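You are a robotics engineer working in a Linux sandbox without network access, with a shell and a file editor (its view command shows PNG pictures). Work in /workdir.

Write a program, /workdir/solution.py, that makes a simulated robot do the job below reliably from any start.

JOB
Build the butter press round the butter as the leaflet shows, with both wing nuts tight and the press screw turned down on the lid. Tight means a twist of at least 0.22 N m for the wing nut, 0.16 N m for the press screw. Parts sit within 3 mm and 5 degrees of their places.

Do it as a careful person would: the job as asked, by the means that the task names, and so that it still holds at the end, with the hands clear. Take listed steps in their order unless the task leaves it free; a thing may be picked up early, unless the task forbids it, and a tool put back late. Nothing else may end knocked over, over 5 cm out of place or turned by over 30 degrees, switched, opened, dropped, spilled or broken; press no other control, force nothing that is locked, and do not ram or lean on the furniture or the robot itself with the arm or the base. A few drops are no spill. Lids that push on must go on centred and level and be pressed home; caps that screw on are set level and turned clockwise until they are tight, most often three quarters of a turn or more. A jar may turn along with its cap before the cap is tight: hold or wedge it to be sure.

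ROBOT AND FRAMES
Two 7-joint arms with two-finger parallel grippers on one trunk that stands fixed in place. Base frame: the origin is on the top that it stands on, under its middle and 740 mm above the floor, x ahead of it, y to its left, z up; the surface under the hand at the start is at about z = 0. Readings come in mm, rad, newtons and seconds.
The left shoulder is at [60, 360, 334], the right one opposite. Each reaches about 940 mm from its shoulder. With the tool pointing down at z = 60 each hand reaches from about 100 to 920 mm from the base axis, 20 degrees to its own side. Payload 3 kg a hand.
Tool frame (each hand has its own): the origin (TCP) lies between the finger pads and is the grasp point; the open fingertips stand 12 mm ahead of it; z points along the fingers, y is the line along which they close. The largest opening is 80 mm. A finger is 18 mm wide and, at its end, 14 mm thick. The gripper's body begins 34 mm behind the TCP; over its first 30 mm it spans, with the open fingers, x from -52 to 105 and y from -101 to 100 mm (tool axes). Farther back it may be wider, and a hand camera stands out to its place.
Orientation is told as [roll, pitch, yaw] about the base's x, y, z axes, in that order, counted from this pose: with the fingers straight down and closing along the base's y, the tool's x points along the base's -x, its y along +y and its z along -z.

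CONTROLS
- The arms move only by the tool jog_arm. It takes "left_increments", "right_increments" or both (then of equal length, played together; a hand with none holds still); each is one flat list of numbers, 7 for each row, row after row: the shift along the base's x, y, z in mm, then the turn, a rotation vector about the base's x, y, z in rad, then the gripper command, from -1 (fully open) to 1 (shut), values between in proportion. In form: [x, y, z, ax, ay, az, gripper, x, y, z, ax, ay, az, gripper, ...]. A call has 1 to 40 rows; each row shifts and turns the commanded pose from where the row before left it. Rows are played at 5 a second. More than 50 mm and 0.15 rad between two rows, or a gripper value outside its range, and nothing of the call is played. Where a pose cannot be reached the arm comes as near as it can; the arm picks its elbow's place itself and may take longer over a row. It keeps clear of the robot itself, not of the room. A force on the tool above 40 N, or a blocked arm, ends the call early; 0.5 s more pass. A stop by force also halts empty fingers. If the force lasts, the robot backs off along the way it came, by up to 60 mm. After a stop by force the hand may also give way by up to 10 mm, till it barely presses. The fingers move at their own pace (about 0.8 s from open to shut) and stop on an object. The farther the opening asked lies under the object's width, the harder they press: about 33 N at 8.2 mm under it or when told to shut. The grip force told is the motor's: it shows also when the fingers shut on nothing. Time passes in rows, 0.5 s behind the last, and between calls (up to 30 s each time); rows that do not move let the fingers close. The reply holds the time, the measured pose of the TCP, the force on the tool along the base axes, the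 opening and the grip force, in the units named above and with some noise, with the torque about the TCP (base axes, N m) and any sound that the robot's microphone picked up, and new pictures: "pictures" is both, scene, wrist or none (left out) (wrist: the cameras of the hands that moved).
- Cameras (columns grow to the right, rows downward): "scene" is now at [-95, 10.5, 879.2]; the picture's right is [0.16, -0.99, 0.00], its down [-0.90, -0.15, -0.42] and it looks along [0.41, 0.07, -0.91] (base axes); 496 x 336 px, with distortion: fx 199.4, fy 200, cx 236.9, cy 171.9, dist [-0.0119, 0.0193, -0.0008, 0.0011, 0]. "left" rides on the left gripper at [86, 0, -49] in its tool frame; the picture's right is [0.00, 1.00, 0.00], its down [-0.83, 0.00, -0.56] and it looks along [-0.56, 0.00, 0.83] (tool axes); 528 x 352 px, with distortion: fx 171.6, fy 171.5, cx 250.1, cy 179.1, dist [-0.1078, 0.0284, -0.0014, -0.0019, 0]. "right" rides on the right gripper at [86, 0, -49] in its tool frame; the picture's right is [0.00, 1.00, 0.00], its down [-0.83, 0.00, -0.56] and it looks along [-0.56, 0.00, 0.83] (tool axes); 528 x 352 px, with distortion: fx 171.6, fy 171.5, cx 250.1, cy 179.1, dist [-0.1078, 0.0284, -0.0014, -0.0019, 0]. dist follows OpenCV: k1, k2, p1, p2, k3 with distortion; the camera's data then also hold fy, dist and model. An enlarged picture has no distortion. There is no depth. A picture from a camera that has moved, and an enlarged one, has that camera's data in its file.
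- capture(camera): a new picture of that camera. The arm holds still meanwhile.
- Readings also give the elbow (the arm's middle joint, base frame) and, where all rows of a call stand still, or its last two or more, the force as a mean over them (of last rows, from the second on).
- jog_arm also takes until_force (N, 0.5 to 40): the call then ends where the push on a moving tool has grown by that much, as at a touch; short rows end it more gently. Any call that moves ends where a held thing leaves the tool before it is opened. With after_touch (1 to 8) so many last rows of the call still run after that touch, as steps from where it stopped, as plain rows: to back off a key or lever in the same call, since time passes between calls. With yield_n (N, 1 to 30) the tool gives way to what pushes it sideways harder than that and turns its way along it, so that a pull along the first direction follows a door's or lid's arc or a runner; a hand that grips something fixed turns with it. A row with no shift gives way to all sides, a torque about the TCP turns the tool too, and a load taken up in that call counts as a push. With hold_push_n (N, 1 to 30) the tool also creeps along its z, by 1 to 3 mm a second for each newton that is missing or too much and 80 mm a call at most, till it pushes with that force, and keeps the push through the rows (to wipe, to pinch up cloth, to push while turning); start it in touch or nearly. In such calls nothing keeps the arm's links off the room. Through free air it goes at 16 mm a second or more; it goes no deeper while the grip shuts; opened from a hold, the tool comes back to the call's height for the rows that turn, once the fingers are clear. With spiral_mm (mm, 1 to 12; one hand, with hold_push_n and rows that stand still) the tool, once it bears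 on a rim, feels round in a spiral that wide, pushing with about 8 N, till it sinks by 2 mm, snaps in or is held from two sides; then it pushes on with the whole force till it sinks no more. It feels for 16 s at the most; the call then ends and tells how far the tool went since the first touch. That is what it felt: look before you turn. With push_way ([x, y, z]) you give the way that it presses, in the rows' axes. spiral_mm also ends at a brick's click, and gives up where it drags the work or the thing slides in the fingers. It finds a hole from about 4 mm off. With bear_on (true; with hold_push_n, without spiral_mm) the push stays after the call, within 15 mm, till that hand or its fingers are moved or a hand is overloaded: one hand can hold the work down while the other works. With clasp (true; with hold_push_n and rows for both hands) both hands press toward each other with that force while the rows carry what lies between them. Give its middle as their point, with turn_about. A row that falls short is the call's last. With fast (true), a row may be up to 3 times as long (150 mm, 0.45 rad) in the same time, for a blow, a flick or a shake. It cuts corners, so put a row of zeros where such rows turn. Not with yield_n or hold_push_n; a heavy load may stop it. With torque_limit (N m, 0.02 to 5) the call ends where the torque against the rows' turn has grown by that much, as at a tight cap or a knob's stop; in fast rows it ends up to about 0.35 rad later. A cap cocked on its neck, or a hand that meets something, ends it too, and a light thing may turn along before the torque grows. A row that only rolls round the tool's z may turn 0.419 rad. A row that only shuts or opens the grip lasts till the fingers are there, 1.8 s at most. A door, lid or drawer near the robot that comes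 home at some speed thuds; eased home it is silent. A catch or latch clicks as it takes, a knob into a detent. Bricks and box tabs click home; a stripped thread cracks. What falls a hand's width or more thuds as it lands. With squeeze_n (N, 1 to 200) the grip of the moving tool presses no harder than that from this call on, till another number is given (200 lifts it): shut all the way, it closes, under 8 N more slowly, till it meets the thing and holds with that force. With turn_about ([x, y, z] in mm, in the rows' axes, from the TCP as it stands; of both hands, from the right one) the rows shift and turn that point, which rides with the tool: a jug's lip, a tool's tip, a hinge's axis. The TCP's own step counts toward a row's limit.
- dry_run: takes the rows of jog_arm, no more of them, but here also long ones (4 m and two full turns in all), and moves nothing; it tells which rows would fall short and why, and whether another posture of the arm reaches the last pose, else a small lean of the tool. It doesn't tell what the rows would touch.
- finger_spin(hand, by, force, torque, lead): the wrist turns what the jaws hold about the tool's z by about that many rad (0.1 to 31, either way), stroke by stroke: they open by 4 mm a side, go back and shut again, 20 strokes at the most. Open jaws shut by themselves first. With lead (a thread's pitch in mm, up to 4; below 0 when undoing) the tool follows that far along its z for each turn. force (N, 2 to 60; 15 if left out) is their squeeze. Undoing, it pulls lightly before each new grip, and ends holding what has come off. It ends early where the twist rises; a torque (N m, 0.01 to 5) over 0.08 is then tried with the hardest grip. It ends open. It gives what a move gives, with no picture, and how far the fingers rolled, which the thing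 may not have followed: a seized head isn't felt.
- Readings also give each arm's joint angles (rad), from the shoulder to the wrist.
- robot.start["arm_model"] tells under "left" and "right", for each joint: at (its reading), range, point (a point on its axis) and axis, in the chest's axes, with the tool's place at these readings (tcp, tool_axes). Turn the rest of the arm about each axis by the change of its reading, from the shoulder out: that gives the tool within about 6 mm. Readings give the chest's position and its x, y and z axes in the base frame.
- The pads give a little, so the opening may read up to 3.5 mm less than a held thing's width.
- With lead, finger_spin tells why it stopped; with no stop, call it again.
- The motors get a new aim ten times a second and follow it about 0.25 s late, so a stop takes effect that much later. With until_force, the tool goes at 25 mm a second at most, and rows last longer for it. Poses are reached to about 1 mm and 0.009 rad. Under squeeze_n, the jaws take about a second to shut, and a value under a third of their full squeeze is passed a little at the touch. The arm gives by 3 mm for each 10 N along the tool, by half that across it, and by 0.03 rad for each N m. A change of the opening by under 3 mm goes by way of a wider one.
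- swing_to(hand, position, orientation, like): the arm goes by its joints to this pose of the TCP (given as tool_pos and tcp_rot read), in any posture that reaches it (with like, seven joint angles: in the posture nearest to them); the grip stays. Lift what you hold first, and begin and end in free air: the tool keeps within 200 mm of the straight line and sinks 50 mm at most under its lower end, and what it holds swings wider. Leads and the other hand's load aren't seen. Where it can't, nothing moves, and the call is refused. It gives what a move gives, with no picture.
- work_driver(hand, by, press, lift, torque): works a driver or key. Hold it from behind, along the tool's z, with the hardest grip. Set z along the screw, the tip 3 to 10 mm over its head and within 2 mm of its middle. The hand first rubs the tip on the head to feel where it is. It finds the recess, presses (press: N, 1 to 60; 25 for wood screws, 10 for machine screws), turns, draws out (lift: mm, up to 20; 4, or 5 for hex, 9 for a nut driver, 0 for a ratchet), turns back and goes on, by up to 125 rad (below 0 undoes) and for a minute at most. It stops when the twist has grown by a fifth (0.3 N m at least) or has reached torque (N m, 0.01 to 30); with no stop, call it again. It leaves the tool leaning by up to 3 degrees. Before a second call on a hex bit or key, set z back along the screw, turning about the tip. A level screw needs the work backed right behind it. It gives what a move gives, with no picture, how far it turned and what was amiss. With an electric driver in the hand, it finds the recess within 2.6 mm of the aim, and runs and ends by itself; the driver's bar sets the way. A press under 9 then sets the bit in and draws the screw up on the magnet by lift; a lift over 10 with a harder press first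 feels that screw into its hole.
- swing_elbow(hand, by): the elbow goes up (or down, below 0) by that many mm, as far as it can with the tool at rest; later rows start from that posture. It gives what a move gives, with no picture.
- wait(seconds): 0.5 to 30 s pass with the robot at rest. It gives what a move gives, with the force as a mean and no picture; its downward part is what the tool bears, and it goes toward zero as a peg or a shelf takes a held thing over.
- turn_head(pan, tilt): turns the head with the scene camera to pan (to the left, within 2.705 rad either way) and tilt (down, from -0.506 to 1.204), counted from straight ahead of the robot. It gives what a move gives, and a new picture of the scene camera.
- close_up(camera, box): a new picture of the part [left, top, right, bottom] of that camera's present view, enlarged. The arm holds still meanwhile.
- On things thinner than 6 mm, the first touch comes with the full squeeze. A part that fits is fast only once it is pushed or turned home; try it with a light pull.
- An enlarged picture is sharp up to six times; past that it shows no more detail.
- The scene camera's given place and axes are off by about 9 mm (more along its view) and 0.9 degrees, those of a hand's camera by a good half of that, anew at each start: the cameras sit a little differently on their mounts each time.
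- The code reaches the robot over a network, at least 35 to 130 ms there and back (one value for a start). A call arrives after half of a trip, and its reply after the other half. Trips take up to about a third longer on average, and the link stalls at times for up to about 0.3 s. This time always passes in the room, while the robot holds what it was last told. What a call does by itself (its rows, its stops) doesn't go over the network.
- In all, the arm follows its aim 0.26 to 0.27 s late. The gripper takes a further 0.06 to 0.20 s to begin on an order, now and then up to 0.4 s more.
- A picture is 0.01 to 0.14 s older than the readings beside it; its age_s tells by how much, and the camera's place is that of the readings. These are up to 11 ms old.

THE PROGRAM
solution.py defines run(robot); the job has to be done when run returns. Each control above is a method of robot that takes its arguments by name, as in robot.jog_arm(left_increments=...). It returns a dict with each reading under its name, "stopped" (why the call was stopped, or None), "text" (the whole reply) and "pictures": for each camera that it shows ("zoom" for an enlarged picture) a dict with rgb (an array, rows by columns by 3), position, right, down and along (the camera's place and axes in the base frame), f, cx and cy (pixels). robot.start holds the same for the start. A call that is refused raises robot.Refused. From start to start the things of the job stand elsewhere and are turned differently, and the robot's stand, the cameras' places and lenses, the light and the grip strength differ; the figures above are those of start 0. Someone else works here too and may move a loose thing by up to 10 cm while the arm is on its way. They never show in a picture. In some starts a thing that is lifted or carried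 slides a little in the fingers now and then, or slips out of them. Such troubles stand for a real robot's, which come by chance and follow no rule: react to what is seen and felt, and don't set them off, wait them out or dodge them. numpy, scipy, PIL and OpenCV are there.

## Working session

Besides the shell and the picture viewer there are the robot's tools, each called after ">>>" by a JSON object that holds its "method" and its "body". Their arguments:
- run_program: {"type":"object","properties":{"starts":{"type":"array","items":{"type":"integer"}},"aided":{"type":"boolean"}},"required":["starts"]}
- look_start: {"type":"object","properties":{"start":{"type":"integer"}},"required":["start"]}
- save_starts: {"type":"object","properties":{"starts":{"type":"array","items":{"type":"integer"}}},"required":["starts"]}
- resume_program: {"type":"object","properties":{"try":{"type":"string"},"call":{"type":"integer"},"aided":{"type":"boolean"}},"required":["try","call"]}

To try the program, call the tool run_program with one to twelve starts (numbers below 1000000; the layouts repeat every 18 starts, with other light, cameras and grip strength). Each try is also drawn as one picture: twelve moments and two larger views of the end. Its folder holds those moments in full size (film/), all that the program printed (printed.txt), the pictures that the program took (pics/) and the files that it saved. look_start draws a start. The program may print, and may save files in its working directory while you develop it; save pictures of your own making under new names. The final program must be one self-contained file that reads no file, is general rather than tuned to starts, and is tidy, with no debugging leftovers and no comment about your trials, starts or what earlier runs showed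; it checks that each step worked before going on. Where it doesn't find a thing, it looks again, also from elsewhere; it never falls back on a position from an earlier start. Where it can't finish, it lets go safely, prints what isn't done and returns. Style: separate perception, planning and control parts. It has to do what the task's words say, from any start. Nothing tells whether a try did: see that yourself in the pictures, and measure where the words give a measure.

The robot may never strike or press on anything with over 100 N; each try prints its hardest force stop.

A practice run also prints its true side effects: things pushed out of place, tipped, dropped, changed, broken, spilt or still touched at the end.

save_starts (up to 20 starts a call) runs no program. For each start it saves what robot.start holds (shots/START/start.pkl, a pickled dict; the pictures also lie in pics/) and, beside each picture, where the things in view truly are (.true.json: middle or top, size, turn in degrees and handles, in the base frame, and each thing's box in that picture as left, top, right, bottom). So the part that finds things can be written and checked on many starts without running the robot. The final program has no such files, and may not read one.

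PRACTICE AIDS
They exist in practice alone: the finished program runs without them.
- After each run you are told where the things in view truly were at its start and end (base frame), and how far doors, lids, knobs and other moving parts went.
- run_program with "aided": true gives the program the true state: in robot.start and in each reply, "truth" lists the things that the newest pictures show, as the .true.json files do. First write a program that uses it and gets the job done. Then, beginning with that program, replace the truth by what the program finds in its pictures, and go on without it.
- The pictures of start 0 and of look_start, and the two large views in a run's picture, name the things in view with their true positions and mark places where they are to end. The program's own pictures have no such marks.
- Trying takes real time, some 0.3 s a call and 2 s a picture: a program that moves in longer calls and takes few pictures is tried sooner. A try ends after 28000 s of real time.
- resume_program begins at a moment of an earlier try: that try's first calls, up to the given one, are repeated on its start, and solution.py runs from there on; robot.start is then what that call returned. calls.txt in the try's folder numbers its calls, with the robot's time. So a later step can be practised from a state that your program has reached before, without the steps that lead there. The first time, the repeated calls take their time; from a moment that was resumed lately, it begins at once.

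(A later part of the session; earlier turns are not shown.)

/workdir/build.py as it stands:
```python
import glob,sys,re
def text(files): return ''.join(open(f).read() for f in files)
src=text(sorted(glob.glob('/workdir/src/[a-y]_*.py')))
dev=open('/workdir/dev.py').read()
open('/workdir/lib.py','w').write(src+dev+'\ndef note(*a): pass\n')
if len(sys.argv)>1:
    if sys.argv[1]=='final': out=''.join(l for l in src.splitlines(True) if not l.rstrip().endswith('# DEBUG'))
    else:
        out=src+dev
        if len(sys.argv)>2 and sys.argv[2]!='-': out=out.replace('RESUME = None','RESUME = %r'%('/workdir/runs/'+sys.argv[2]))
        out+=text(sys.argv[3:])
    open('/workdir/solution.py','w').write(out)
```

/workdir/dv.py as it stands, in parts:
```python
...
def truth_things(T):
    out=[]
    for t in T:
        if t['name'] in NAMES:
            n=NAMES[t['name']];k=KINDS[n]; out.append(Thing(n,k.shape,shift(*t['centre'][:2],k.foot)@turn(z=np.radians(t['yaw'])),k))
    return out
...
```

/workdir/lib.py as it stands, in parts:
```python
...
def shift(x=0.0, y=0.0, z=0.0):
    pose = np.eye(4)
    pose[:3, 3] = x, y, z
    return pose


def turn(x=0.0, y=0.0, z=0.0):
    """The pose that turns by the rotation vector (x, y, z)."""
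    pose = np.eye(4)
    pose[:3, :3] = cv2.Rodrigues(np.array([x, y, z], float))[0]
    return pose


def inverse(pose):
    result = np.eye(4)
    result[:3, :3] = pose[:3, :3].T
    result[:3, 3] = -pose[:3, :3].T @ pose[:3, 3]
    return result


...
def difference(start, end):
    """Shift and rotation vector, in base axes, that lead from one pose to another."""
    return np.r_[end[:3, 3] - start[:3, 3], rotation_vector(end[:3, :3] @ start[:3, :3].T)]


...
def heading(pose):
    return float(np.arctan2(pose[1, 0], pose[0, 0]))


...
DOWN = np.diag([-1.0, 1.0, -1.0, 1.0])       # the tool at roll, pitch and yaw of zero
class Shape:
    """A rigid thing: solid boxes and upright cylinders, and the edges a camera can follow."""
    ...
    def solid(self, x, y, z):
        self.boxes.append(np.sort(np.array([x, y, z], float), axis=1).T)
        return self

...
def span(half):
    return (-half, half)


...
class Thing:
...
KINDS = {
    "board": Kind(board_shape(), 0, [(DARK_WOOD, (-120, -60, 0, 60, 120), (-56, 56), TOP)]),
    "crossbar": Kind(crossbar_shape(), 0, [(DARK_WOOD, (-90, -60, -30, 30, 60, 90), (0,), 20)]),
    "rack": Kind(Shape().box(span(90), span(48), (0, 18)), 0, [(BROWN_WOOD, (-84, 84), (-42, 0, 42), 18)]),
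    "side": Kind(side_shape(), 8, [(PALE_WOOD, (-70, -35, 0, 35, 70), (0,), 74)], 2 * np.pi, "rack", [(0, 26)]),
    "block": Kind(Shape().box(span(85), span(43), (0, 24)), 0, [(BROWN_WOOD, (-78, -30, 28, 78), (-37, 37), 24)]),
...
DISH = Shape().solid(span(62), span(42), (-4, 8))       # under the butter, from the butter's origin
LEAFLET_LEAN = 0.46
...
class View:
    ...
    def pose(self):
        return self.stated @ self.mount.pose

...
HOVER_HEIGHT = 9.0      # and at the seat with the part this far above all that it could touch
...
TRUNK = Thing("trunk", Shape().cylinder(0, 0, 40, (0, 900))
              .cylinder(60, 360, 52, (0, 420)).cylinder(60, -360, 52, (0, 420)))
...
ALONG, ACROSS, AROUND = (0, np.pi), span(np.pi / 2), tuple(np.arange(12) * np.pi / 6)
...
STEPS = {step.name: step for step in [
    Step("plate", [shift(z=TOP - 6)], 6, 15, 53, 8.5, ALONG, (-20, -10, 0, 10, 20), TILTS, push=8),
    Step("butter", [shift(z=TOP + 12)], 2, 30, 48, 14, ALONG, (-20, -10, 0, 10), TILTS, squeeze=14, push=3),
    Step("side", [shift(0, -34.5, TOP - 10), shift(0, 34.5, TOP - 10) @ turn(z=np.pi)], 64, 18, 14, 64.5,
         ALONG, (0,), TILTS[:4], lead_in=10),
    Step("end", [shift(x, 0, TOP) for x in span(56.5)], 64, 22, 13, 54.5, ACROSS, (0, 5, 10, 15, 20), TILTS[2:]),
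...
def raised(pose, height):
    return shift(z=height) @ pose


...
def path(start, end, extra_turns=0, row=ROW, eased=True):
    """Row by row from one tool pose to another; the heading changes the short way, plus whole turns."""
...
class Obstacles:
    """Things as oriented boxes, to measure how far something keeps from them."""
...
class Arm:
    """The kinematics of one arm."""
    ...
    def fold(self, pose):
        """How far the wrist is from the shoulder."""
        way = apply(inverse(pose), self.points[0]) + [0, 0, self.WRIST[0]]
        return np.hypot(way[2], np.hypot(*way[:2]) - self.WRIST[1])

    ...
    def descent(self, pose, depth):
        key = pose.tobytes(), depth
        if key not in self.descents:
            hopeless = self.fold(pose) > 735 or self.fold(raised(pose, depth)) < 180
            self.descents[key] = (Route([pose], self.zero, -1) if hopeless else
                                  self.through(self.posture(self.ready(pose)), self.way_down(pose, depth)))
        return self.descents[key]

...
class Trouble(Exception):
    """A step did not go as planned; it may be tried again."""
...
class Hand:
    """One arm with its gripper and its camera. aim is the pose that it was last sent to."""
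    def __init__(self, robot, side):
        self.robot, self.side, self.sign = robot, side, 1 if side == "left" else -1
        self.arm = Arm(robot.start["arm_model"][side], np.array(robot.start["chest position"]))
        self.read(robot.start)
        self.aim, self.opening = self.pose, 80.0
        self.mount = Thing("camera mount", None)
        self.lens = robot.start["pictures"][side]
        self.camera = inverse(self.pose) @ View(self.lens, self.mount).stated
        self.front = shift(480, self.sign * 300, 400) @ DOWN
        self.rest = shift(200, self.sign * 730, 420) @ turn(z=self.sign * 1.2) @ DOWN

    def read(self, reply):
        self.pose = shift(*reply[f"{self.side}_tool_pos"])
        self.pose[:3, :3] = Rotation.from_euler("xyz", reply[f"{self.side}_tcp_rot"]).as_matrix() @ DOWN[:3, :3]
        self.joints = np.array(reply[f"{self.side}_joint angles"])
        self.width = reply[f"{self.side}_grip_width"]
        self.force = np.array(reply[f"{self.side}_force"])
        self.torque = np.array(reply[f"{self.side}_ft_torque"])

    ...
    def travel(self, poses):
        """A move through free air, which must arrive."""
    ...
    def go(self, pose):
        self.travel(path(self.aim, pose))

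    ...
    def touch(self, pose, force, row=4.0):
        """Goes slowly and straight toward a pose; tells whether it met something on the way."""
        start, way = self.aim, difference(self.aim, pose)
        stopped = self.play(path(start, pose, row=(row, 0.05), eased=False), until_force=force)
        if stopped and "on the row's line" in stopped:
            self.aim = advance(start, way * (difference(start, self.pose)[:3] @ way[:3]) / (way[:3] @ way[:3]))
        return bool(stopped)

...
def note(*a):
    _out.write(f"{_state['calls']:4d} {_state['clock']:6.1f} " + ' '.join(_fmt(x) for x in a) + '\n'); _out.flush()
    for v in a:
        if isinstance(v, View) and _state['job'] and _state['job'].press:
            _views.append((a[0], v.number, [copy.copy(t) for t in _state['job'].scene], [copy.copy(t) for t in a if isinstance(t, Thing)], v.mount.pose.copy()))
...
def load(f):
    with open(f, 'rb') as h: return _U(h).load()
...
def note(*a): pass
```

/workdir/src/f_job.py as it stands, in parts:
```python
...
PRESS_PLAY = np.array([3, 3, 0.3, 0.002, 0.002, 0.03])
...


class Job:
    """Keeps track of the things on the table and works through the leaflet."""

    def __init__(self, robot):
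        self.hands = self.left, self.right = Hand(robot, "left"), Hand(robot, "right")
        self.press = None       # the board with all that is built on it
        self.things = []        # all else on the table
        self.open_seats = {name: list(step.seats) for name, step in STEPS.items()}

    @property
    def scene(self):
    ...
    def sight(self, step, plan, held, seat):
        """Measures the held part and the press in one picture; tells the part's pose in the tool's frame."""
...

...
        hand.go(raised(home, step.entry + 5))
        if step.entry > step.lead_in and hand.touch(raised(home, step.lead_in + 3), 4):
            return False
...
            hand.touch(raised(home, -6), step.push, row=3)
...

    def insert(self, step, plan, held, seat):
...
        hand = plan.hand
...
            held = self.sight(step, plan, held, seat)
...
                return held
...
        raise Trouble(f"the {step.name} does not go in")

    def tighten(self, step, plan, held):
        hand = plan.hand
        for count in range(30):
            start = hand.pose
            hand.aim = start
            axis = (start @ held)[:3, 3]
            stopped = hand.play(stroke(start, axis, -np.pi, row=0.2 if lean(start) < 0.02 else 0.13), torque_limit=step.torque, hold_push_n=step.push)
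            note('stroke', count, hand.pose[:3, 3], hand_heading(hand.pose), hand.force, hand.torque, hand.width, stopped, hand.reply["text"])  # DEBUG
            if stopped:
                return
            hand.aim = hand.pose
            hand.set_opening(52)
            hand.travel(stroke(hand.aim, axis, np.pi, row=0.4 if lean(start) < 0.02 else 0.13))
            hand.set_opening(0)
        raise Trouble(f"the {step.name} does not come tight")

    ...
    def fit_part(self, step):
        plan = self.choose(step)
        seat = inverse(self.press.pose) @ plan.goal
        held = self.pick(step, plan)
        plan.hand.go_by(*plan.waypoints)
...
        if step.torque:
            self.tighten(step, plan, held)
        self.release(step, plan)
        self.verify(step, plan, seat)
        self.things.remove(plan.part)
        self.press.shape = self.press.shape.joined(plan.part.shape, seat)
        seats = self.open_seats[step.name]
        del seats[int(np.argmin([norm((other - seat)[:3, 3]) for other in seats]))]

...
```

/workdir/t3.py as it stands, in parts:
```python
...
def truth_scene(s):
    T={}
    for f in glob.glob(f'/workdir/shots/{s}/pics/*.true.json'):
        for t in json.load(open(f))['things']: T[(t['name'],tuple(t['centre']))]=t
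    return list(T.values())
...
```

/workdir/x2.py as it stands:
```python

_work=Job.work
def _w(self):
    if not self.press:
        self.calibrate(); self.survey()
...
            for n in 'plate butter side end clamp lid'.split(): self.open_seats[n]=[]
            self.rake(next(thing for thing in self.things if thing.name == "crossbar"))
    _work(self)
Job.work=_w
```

```bash
cd /workdir && python - <<'EOF'
p='src/f_job.py'; s=open(p).read()
a=s.index("    def insert(self"); b=s.index("    def tighten(")
s=s[:a]+'''    def push_home(self, step, hand, home):
        """Lowers the held part from above its seat; tells whether it got there."""
        hand.go(raised(home, step.entry + 5))
        if step.entry > step.lead_in and hand.touch(raised(home, step.lead_in + 3), 4):
            return False
        if not hand.touch(raised(home, step.lead_in - 5), step.push, row=1.5):
            hand.touch(raised(home, -6), step.push, row=3)
        gap = hand.pose[2, 3] - home[2, 3]
        if 1.2 < gap < step.lead_in - 2 and not step.torque:
            hand.touch(raised(home, -6), 1.5 * step.push, row=1.5)
        note('insert', gap, difference(home, hand.pose), hand.force, hand.torque)  # DEBUG
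        return hand.pose[2, 3] - home[2, 3] < (1.8 if not step.torque else 99)

    def insert(self, step, plan, held, seat):
        """Tries the part on its seat, and if it catches, a little beside it."""
        hand = plan.hand
        for offset in SEARCH:
            held = self.sight(step, plan, held, seat)
            home = self.press.pose @ shift(*offset) @ seat @ inverse(held)
            if self.push_home(step, hand, home):
                return held
            hand.travel(path(hand.aim, raised(home, step.entry + HOVER_HEIGHT), row=(8, 0.1)))
        raise Trouble(f"the {step.name} does not go in")

'''+s[b:]
s=s.replace('''        held = self.sight(step, plan, held, seat)
        self.insert(step, plan, held, seat)
''','''        held = self.insert(step, plan, held, seat)
''')
s=s.replace('''

class Job:''','''SEARCH = [(0, 0), (0, 0), (1.2, 0), (-1.2, 0), (0, 1.2), (0, -1.2), (1.3, 1.3), (-1.3, -1.3), (1.3, -1.3), (-1.3, 1.3),
          (2.4, 0), (-2.4, 0)]


class Job:''')
open(p,'w').write(s)
s=open('x2.py').read().replace("if abs(self.press.pose[1,3]-78)<14 and heading(self.press.pose)%np.pi<1.45:","if self.press.pose[0,3]<285:")
open('x2.py','w').write(s)
EOF
python build.py dev - x2.py x3.py; python - <<'EOF'
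import sys; sys.path.insert(0,'/workdir')
from t3 import *
for s in range(18): print(s,[(t['centre'][:2],t['yaw']) for t in truth_scene(s) if t['name']=='press board'],end='; ')
EOF
```

```text
0 [([291.0, 64.0], -100.0)]; 1 [([292.0, 46.0], -82.0)]; 2 [([278.0, 52.0], -89.0)]; 3 [([322.0, 84.0], -92.0)]; 4 [([317.0, 53.0], -104.0)]; 5 [([309.0, 49.0], -75.0)]; 6 [([309.0, 47.0], -103.0)]; 7 [([338.0, 33.0], -90.0)]; 8 [([328.0, 73.0], -94.0)]; 9 [([328.0, 64.0], -84.0)]; 10 [([315.0, 60.0], -98.0)]; 11 [([312.0, 38.0], -88.0)]; 12 [([271.0, 67.0], -104.0)]; 13 [([342.0, 79.0], -92.0)]; 14 [([301.0, 50.0], -71.0)]; 15 [([294.0, 45.0], -88.0)]; 16 [([283.0, 49.0], -65.0)]; 17 [([334.0, 89.0], -90.0)]; 
```

>>> {"method": "run_program", "body": {"starts": [1,2,4], "aided": true}}

```text
start 1: the program ran to its end; ended at 113 s after 53 calls; force stops 0; side effects: none; picture: runs/017_start1/film.png
truly, at the start (base frame, mm): press board middle [292.0, 46.0, 79.0], turned -82.0 degrees; pattern plate middle [327.0, 257.0, 9.0], turned -110.0 degrees; butter block middle [295.0, 459.0, 24.0], turned -84.0 degrees; long mould side middle [419.0, 395.0, 45.0], turned -95.0 degrees; short mould end middle [444.0, -122.0, 40.0], turned -80.0 degrees; brass clamp middle [280.0, -141.0, 18.0], turned -92.0 degrees; long mould side middle [471.0, 391.0, 45.0], turned -95.0 degrees; short mould end middle [454.0, -181.0, 40.0], turned -80.0 degrees; brass clamp middle [234.0, -178.0, 18.0], turned -98.0 degrees; pressing lid middle [346.0, -229.0, 17.0], turned -85.0 degrees; crossbar middle [496.0, 72.0, 11.0], turned -90.0 degrees; wing nut middle [148.0, -194.0, 11.0], turned -110.0 degrees; wing nut middle [366.0, -328.0, 11.0], turned -74.0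 degrees; press screw middle [464.0, -239.0, 44.0], turned -80.0 degrees; leaflet middle [638.0, 70.0, 133.0], turned -90.0 degrees; grooved block middle [445.0, 393.0, 9.0], turned -95.0 degrees
truly, at the end (base frame, mm): press board middle [292.0, 46.0, 79.0], turned -82.0 degrees; pattern plate middle [293.0, 45.0, 31.0], turned -82.0 degrees; butter block middle [295.0, 459.0, 24.0], turned -84.0 degrees; long mould side middle [419.0, 395.0, 45.0], turned -95.0 degrees; short mould end middle [444.0, -122.0, 40.0], turned -80.0 degrees; brass clamp middle [280.0, -141.0, 18.0], turned -92.0 degrees; long mould side middle [471.0, 391.0, 45.0], turned -95.0 degrees; short mould end middle [454.0, -181.0, 40.0], turned -80.0 degrees; brass clamp middle [234.0, -178.0, 18.0], turned -98.0 degrees; pressing lid middle [346.0, -229.0, 17.0], turned -85.0 degrees; crossbar middle [493.0, 130.0, 11.0], turned -91.0 degrees; wing nut middle [148.0, -194.0, 11.0], turned -110.0 degrees; wing nut middle [366.0, -328.0, 11.0], turned -74.0 degrees; press screw middle [464.0, -239.0, 44.0], turned -80.0 degrees; leaflet middle [638.0, 70.0, 133.0], turned -90.0 degrees; holding block middle [454.0, -181.0, 12.0], turned -80.0 degrees
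FAILED Trouble('the crossbar is not where it was')

start 2: the program ran to its end; ended at 247 s after 133 calls; force stops 1, the hardest at 40 N; side effects: press bar is still touched; picture: runs/017_start2/film.png
truly, at the start (base frame, mm): press board middle [278.0, 52.0, 79.0], turned -89.0 degrees; pattern plate middle [270.0, 290.0, 9.0], turned -98.0 degrees; butter block middle [241.0, 462.0, 24.0], turned -66.0 degrees; long mould side middle [415.0, 376.0, 45.0], turned -99.0 degrees; short mould end middle [470.0, -197.0, 40.0], turned -65.0 degrees; brass clamp middle [345.0, -125.0, 18.0], turned -82.0 degrees; long mould side middle [466.0, 368.0, 45.0], turned -99.0 degrees; short mould end middle [495.0, -252.0, 40.0], turned -65.0 degrees; brass clamp middle [185.0, -158.0, 18.0], turned -64.0 degrees; pressing lid middle [353.0, -243.0, 17.0], turned -97.0 degrees; crossbar middle [432.0, 101.0, 11.0], turned -68.0 degrees; wing nut middle [186.0, -235.0, 11.0], turned -86.0 degrees; wing nut middle [328.0, -360.0, 11.0], turned -83.0 degrees; press screw middle [519.0, -305.0, 44.0], turned -65.0 degrees; grooved block middle [440.0, 372.0, 9.0], turned -99.0 degrees; leaflet middle [638.0, 70.0, 133.0], turned -90.0 degrees
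truly, at the end (base frame, mm): press board middle [279.0, 51.0, 79.0], turned -89.0 degrees; pattern plate middle [270.0, 290.0, 9.0], turned -98.0 degrees; long mould side middle [415.0, 376.0, 45.0], turned -99.0 degrees; short mould end middle [470.0, -197.0, 40.0], turned -65.0 degrees; brass clamp middle [345.0, -125.0, 18.0], turned -82.0 degrees; long mould side middle [466.0, 368.0, 45.0], turned -99.0 degrees; short mould end middle [495.0, -252.0, 40.0], turned -65.0 degrees; brass clamp middle [185.0, -158.0, 18.0], turned -64.0 degrees; pressing lid middle [353.0, -243.0, 17.0], turned -97.0 degrees; crossbar middle [278.0, 51.0, 137.0], turned -89.0 degrees; wing nut middle [186.0, -235.0, 11.0], turned -86.0 degrees; wing nut middle [280.0, -57.0, 162.0], turned 137.0 degrees; press screw middle [519.0, -305.0, 44.0], turned -65.0 degrees; holding block middle [495.0, -252.0, 12.0], turned -65.0 degrees; mill box middle [207.0, -740.0, 77.0], turned -90.0 degrees; leaflet middle [638.0, 70.0, 133.0], turned -90.0 degrees
FAILED Trouble('the hand met something on its way')

start 4: the program ran to its end; ended at 77 s after 35 calls; force stops 0; side effects: none; picture: runs/017_start4/film.png
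truly, at the start (base frame, mm): press board middle [317.0, 53.0, 79.0], turned -104.0 degrees; pattern plate middle [203.0, 275.0, 9.0], turned -60.0 degrees; butter block middle [276.0, 444.0, 24.0], turned -110.0 degrees; long mould side middle [429.0, 356.0, 45.0], turned -107.0 degrees; short mould end middle [480.0, -132.0, 40.0], turned -91.0 degrees; brass clamp middle [359.0, -124.0, 18.0], turned -102.0 degrees; long mould side middle [479.0, 342.0, 45.0], turned -107.0 degrees; short mould end middle [479.0, -192.0, 40.0], turned -91.0 degrees; brass clamp middle [209.0, -150.0, 18.0], turned -75.0 degrees; pressing lid middle [332.0, -251.0, 17.0], turned -92.0 degrees; crossbar middle [469.0, 56.0, 11.0], turned -82.0 degrees; wing nut middle [229.0, -249.0, 11.0], turned -112.0 degrees; wing nut middle [181.0, -220.0, 11.0], turned -116.0 degrees; press screw middle [479.0, -250.0, 44.0], turned -91.0 degrees; grooved block middle [454.0, 349.0, 9.0], turned -107.0 degrees; leaflet middle [638.0, 70.0, 133.0], turned -90.0 degrees
truly, at the end (base frame, mm): press board middle [317.0, 53.0, 79.0], turned -104.0 degrees; pattern plate middle [203.0, 275.0, 9.0], turned -60.0 degrees; butter block middle [276.0, 444.0, 24.0], turned -110.0 degrees; long mould side middle [429.0, 356.0, 45.0], turned -107.0 degrees; short mould end middle [480.0, -132.0, 40.0], turned -91.0 degrees; brass clamp middle [359.0, -124.0, 18.0], turned -102.0 degrees; long mould side middle [479.0, 342.0, 45.0], turned -107.0 degrees; short mould end middle [479.0, -192.0, 40.0], turned -91.0 degrees; brass clamp middle [209.0, -150.0, 18.0], turned -75.0 degrees; pressing lid middle [332.0, -251.0, 17.0], turned -92.0 degrees; crossbar middle [469.0, 56.0, 11.0], turned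 -82.0 degrees; wing nut middle [229.0, -249.0, 11.0], turned -112.0 degrees; wing nut middle [181.0, -220.0, 11.0], turned -116.0 degrees; press screw middle [479.0, -250.0, 44.0], turned -91.0 degrees; grooved block middle [454.0, 349.0, 9.0], turned -107.0 degrees; butter dish middle [276.0, 444.0, 5.0], turned -110.0 degrees
FAILED Trouble('no hand can bring the plate to its place')
```

```bash
cd /workdir; ls runs | tail -3; ./lg 017_start1 0 9999 130 | cut -c1-5,13- | awk '/plan nut/{f=1} f' | grep -v -E 'sight|close|gripped' | head -100
```

```text
017_start1
017_start2
017_start4
```

```bash
cd /workdir && ./lg 017_start2 31 9999 130 | cut -c1-5,13- | grep -v -E 'sight|close|gripped' | head -70; ./lg 017_start4 31 999 260;  ./lg 017_start1 49 999 200
```

```text
  32 plan crossbar left -0.27 [0.00 0.00 15.0] 0.00 0.47
  43 insert -0.02 [0.11 -0.13 -0.02](-7 -1 -3) [-1.80 0.40 0.60] [-0.29 0.02 -0.04]
  47 verify 0.74 [0.22 -0.08 0.56](-9 -1 -4) v47 <crossbar [278.8 51.9 126.5] 90.2 err [-0.24 -0.09 -0.51] -0.8 t0> <board 
  50 dry left hand would fall short: row 2, 3, 4, 5, 6, 7, 8, 9, 10, 11, 12, 13 (row 2: the arm would meet the other arm; s
  50   no nut left 1.04 [0.00 0.00 13.5] 0.00 0.37
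  52 dry left hand would fall short: row 3, 4, 5, 6, 7, 8, 9, 10, 11, 12, 13, 14, 15, 16 (row 3: the arm would meet the oth
  52   no nut left 1.20 [0.00 0.00 13.5] 0.00 0.59
  54 plan nut left 1.31 [0.00 0.00 13.5] 0.00 0.37
  64 insert 10.9 [0.23 -0.02 10.9](3 -2 3) [-0.40 0.10 0.00] [0.00 0.00 -0.02]
  67 turn 45 [-0.06 -0.19 156.4] [-0.10 -0.10 0.40] -0.02 1.70 16.5 False
  70 turn 90 [0.38 0.33 155.0] [-0.50 -0.40 -0.20] -0.02 -0.90 16.5 False
  73 turn 135 [0.80 -0.21 154.6] [1.40 0.60 0.20] 0.02 0.00 16.5 False
  76 turn 180 [0.31 -1.13 153.6] [-1.40 -1.80 -3.6] 0.02 3.6 16.5 False
  80 regrip [-1.20 -2.90 -0.40] 16.6
  83 turn 225 [-0.81 -1.13 151.4] [0.70 -4.4 -0.40] 0.02 2.20 16.6 False
  85 turn 270 [-1.20 -0.57 151.2] [-2.80 0.40 2.50] 0.00 2.50 16.6 False
  87 turn 315 [-1.27 -0.03 150.9] [-2.20 4.0 3.9] 0.03 3.9 16.6 False
  90 turn 360 [-0.71 0.46 150.6] [-2.10 4.1 0.90] 0.04 3.5 16.6 False
  94 regrip [-0.30 -1.30 0.90] 16.5
  97 turn 405 [0.19 -1.29 149.3] [0.50 -4.2 0.70] 0.05 2.50 16.5 False
  99 turn 450 [-0.36 -0.64 149.2] [-4.8 2.60 4.2] 0.03 4.2 16.5 False
 101 turn 495 [-0.63 0.28 149.0] [-2.70 4.8 4.2] 0.02 4.2 16.5 False
 104 turn 540 [0.14 0.68 148.9] [-1.60 3.6 0.50] 0.04 4.4 16.5 False
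 108 regrip [1.80 1.50 -1.10] 16.7
 111 turn 585 [0.32 -0.98 146.9] [-0.70 0.10 0.30] 0.02 3.5 16.7 False
 113 turn 630 [0.06 -0.63 146.8] [-0.10 1.10 3.2] 0.04 3.2 16.7 False
 115 turn 675 [0.50 -0.54 146.7] [-1.20 6.5 4.1] -0.02 4.1 16.7 False
 118 turn 720 [0.53 -0.47 146.5] [2.00 0.80 0.40] 0.03 4.5 16.7 False
 122 regrip [2.20 -2.10 0.00] 16.9
 125 turn 765 [0.02 -1.47 145.2] [-0.10 -0.80 0.30] 0.01 3.4 16.9 False
 127 turn 810 [-0.19 -0.99 144.9] [-1.50 5.2 3.8] 0.06 3.8 16.9 False
 129 turn 855 [0.08 -0.65 145.0] [-1.00 1.40 3.7] 0.00 3.7 16.9 False
 131 turn 900 [0.56 -1.20 145.0] [1.40 3.9 3.7] 0.17 3.7 16.9 False
 133 stop stopped in row 4 (left hand): the force on the tool passed its limit at 40 N (the readings are from after the sto
<run_rouble: the hand met something on its way
 133 END 387.2 24.8
  33   75.6 dry right hand would fall short: row 3, 4, 5, 6, 7, 8, 9, 10, 11, 12, 13, 14, 15, 16, 17 (row 3: the arm would meet the other arm; short by 51.0 mm and 0.0 rad; another posture of the arm reaches the last
  33   75.6   no plate right 5.9 [10.0 0.00 20.5] 0.00 0.90
  35   77.2 dry right hand would fall short: row 3, 4, 5, 6, 7, 8, 9, 10, 11, 12, 13, 14, 15, 16, 17, 18, 19, 20, 21, 22, 23, 24 (row 3: the arm would meet the other arm; short by 19.0 mm and 0.0 rad; another posture
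  35   77.2   no plate right 6.9 [10.0 0.00 20.5] 0.00 0.08
<run_path>.Trouble: no hand can bring the plate to its place
  35   77.2 END 85.0 17.7
  53  112.8 close look 0.28 [-2.13 1.52] <crossbar [494.2 73.6 -0.00] 89.3 err [1.16 -55.4 -1.00] 0.3 t0> v53
<run_path>.Trouble: the crossbar is not where it was
  53  112.8 END 115.5 18.6
```

```bash
cd /workdir && cat > scenes.py <<'EOF'
from t3 import *
def scene_of(s):
    T=truth_scene(s); th=truth_things(T); N=lambda n:[t for t in th if t.name==n]
    for t in th:
        if t.name=='side': pass
    a,b=N('side'); mid=(a.pose[:3,3]+b.pose[:3,3])/2
    if not N('rack'): th.append(Thing('rack',KINDS['rack'].shape,shift(*mid[:2])@turn(z=heading(a.pose)),KINDS['rack']))
    e=min(N('end'),key=lambda t:t.pose[1,3])
    if not N('block'): th.append(Thing('block',KINDS['block'].shape,shift(*e.pose[:2,3])@turn(z=heading(e.pose)),KINDS['block']))
    th.append(Thing('dish',DISH,N('butter')[0].pose))
    L=[t for t in T if t['name']=='leaflet'] or [dict(centre=[638,70],yaw=-90)]
    th.append(Thing('leaflet',Shape().solid((0,60),span(212),(0,300)),shift(*L[0]['centre'][:2])@turn(z=np.radians(L[0]['yaw']+90))@shift(-99.5)@turn(y=LEAFLET_LEAN)))
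    old=pickle.load(open('/workdir/tmp/scene3.pkl','rb'))[0]
    th+=[t for t in old if not t.kind and t.name!='dish' and t.pose[1,3]<-430 and not(t.pose[0,3]<140 and t.pose[1,3]>-440)]
    th.sort(key=lambda t:t.name!='board')
    return th+[TRUNK]
class H:
    def __init__(s,side,st):
        s.side=side; s.arm=Arm(st['arm_model'][side],np.array(st['chest position'])); s.sign=1 if side=='left' else -1
    reluctance=Hand.reluctance
def hands_of(s):
    st=pickle.load(open(f'/workdir/shots/{s}/start.pkl','rb')); return [H(h,st) for h in('left','right')]
EOF
cat > t4.py <<'EOF'
from scenes import *
import sys
np.set_printoptions(precision=2,suppress=True,linewidth=200)
n=sys.argv[1]; step=STEPS[n]
for s in map(int,sys.argv[2:]):
    sc=scene_of(s); hs=hands_of(s); B=sc[0]
    for part in [t for t in sc if t.name==n]:
      O=Obstacles([t for t in sc if t is not part]); print(s,part.pose[:2,3],np.degrees(heading(part.pose)))
      for h in hs:
        for yaw in ALONG:
            out=[]
            for tilt in (0,.15,.3,.45,.6,.75):
                g=turn(z=yaw)@shift(0,0,step.floor+13)@turn(y=tilt)@DOWN; p=part.pose@g
                r=h.arm.descent(p,step.depth)
                out.append('%3.0f/%3.0f %5.2f q7%5.1f'%(h.arm.fold(p),h.arm.fold(raised(p,step.depth)),r.room,r.joints[6]) if r.room>=0 else '%3.0f/%3.0f   --         '%(h.arm.fold(p),h.arm.fold(raised(p,step.depth))))
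            print('  ',h.side[0],int(yaw),'|'.join(out))
EOF
python build.py; OMP_NUM_THREADS=1 python t4.py butter 2 7 12 0
```

```text
2 [241. 462.] -66.0
   l 0 152/135   --         |152/135   --         |156/140   --         |164/149   --         |178/163   --         |196/181  0.01 q7  0.1
   l 3 152/135   --         |155/139   --         |163/148   --         |176/162   --         |193/180   --         |214/201  0.09 q7 -0.1
   r 0 759/756   --         |737/733   --         |717/713   --         |701/696   --         |689/683   --         |681/673   --         
   r 3 759/756   --         |784/782   --         |811/809   --         |839/836   --         |867/864   --         |895/892   --         
7 [230. 475.] -98.0
   l 0 150/133   --         |142/122   --         |139/117   --         |139/115   --         |140/116   --         |144/120   --         
   l 3 150/133   --         |164/151   --         |185/174   --         |210/200   --         |238/229  0.14 q7 -0.0|268/259  0.22 q7 -0.0
   r 0 770/767   --         |742/738   --         |718/713   --         |699/693  0.20 q7 -3.2|685/678  0.17 q7 -3.3|678/669  0.13 q7 -3.4
   r 3 770/767   --         |801/798   --         |834/831   --         |867/865   --         |902/899   --         |935/933   --         
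12 [239. 474.] -73.0
   l 0 155/139   --         |153/136   --         |154/136   --         |158/141   --         |168/151   --         |182/165   --         
   l 3 155/139   --         |162/148   --         |174/161   --         |190/178   --         |211/199  0.04 q7 -0.0|235/223  0.19 q7 -0.0
   r 0 771/768   --         |746/742   --         |725/720   --         |708/702   --         |695/688   --         |686/678   --         
   r 3 771/768   --         |798/795   --         |827/824   --         |857/854   --         |887/884   --         |917/914   --         
0 [237. 472.] -117.0
   l 0 153/137   --         |143/122   --         |141/117   --         |143/117   --         |143/119   --         |141/117   --         
   l 3 153/137   --         |172/159   --         |196/186   --         |225/217  0.03 q7 -0.0|257/249  0.17 q7 -0.0|289/281  0.36 q7 -0.0
   r 0 768/765   --         |741/737   --         |718/713   --         |699/693  0.42 q7 -2.7|686/679  0.43 q7 -2.6|678/669  0.43 q7 -2.4
   r 3 768/765   --         |798/796   --         |830/828   --         |863/861   --         |896/894   --         |929/926   --         
```

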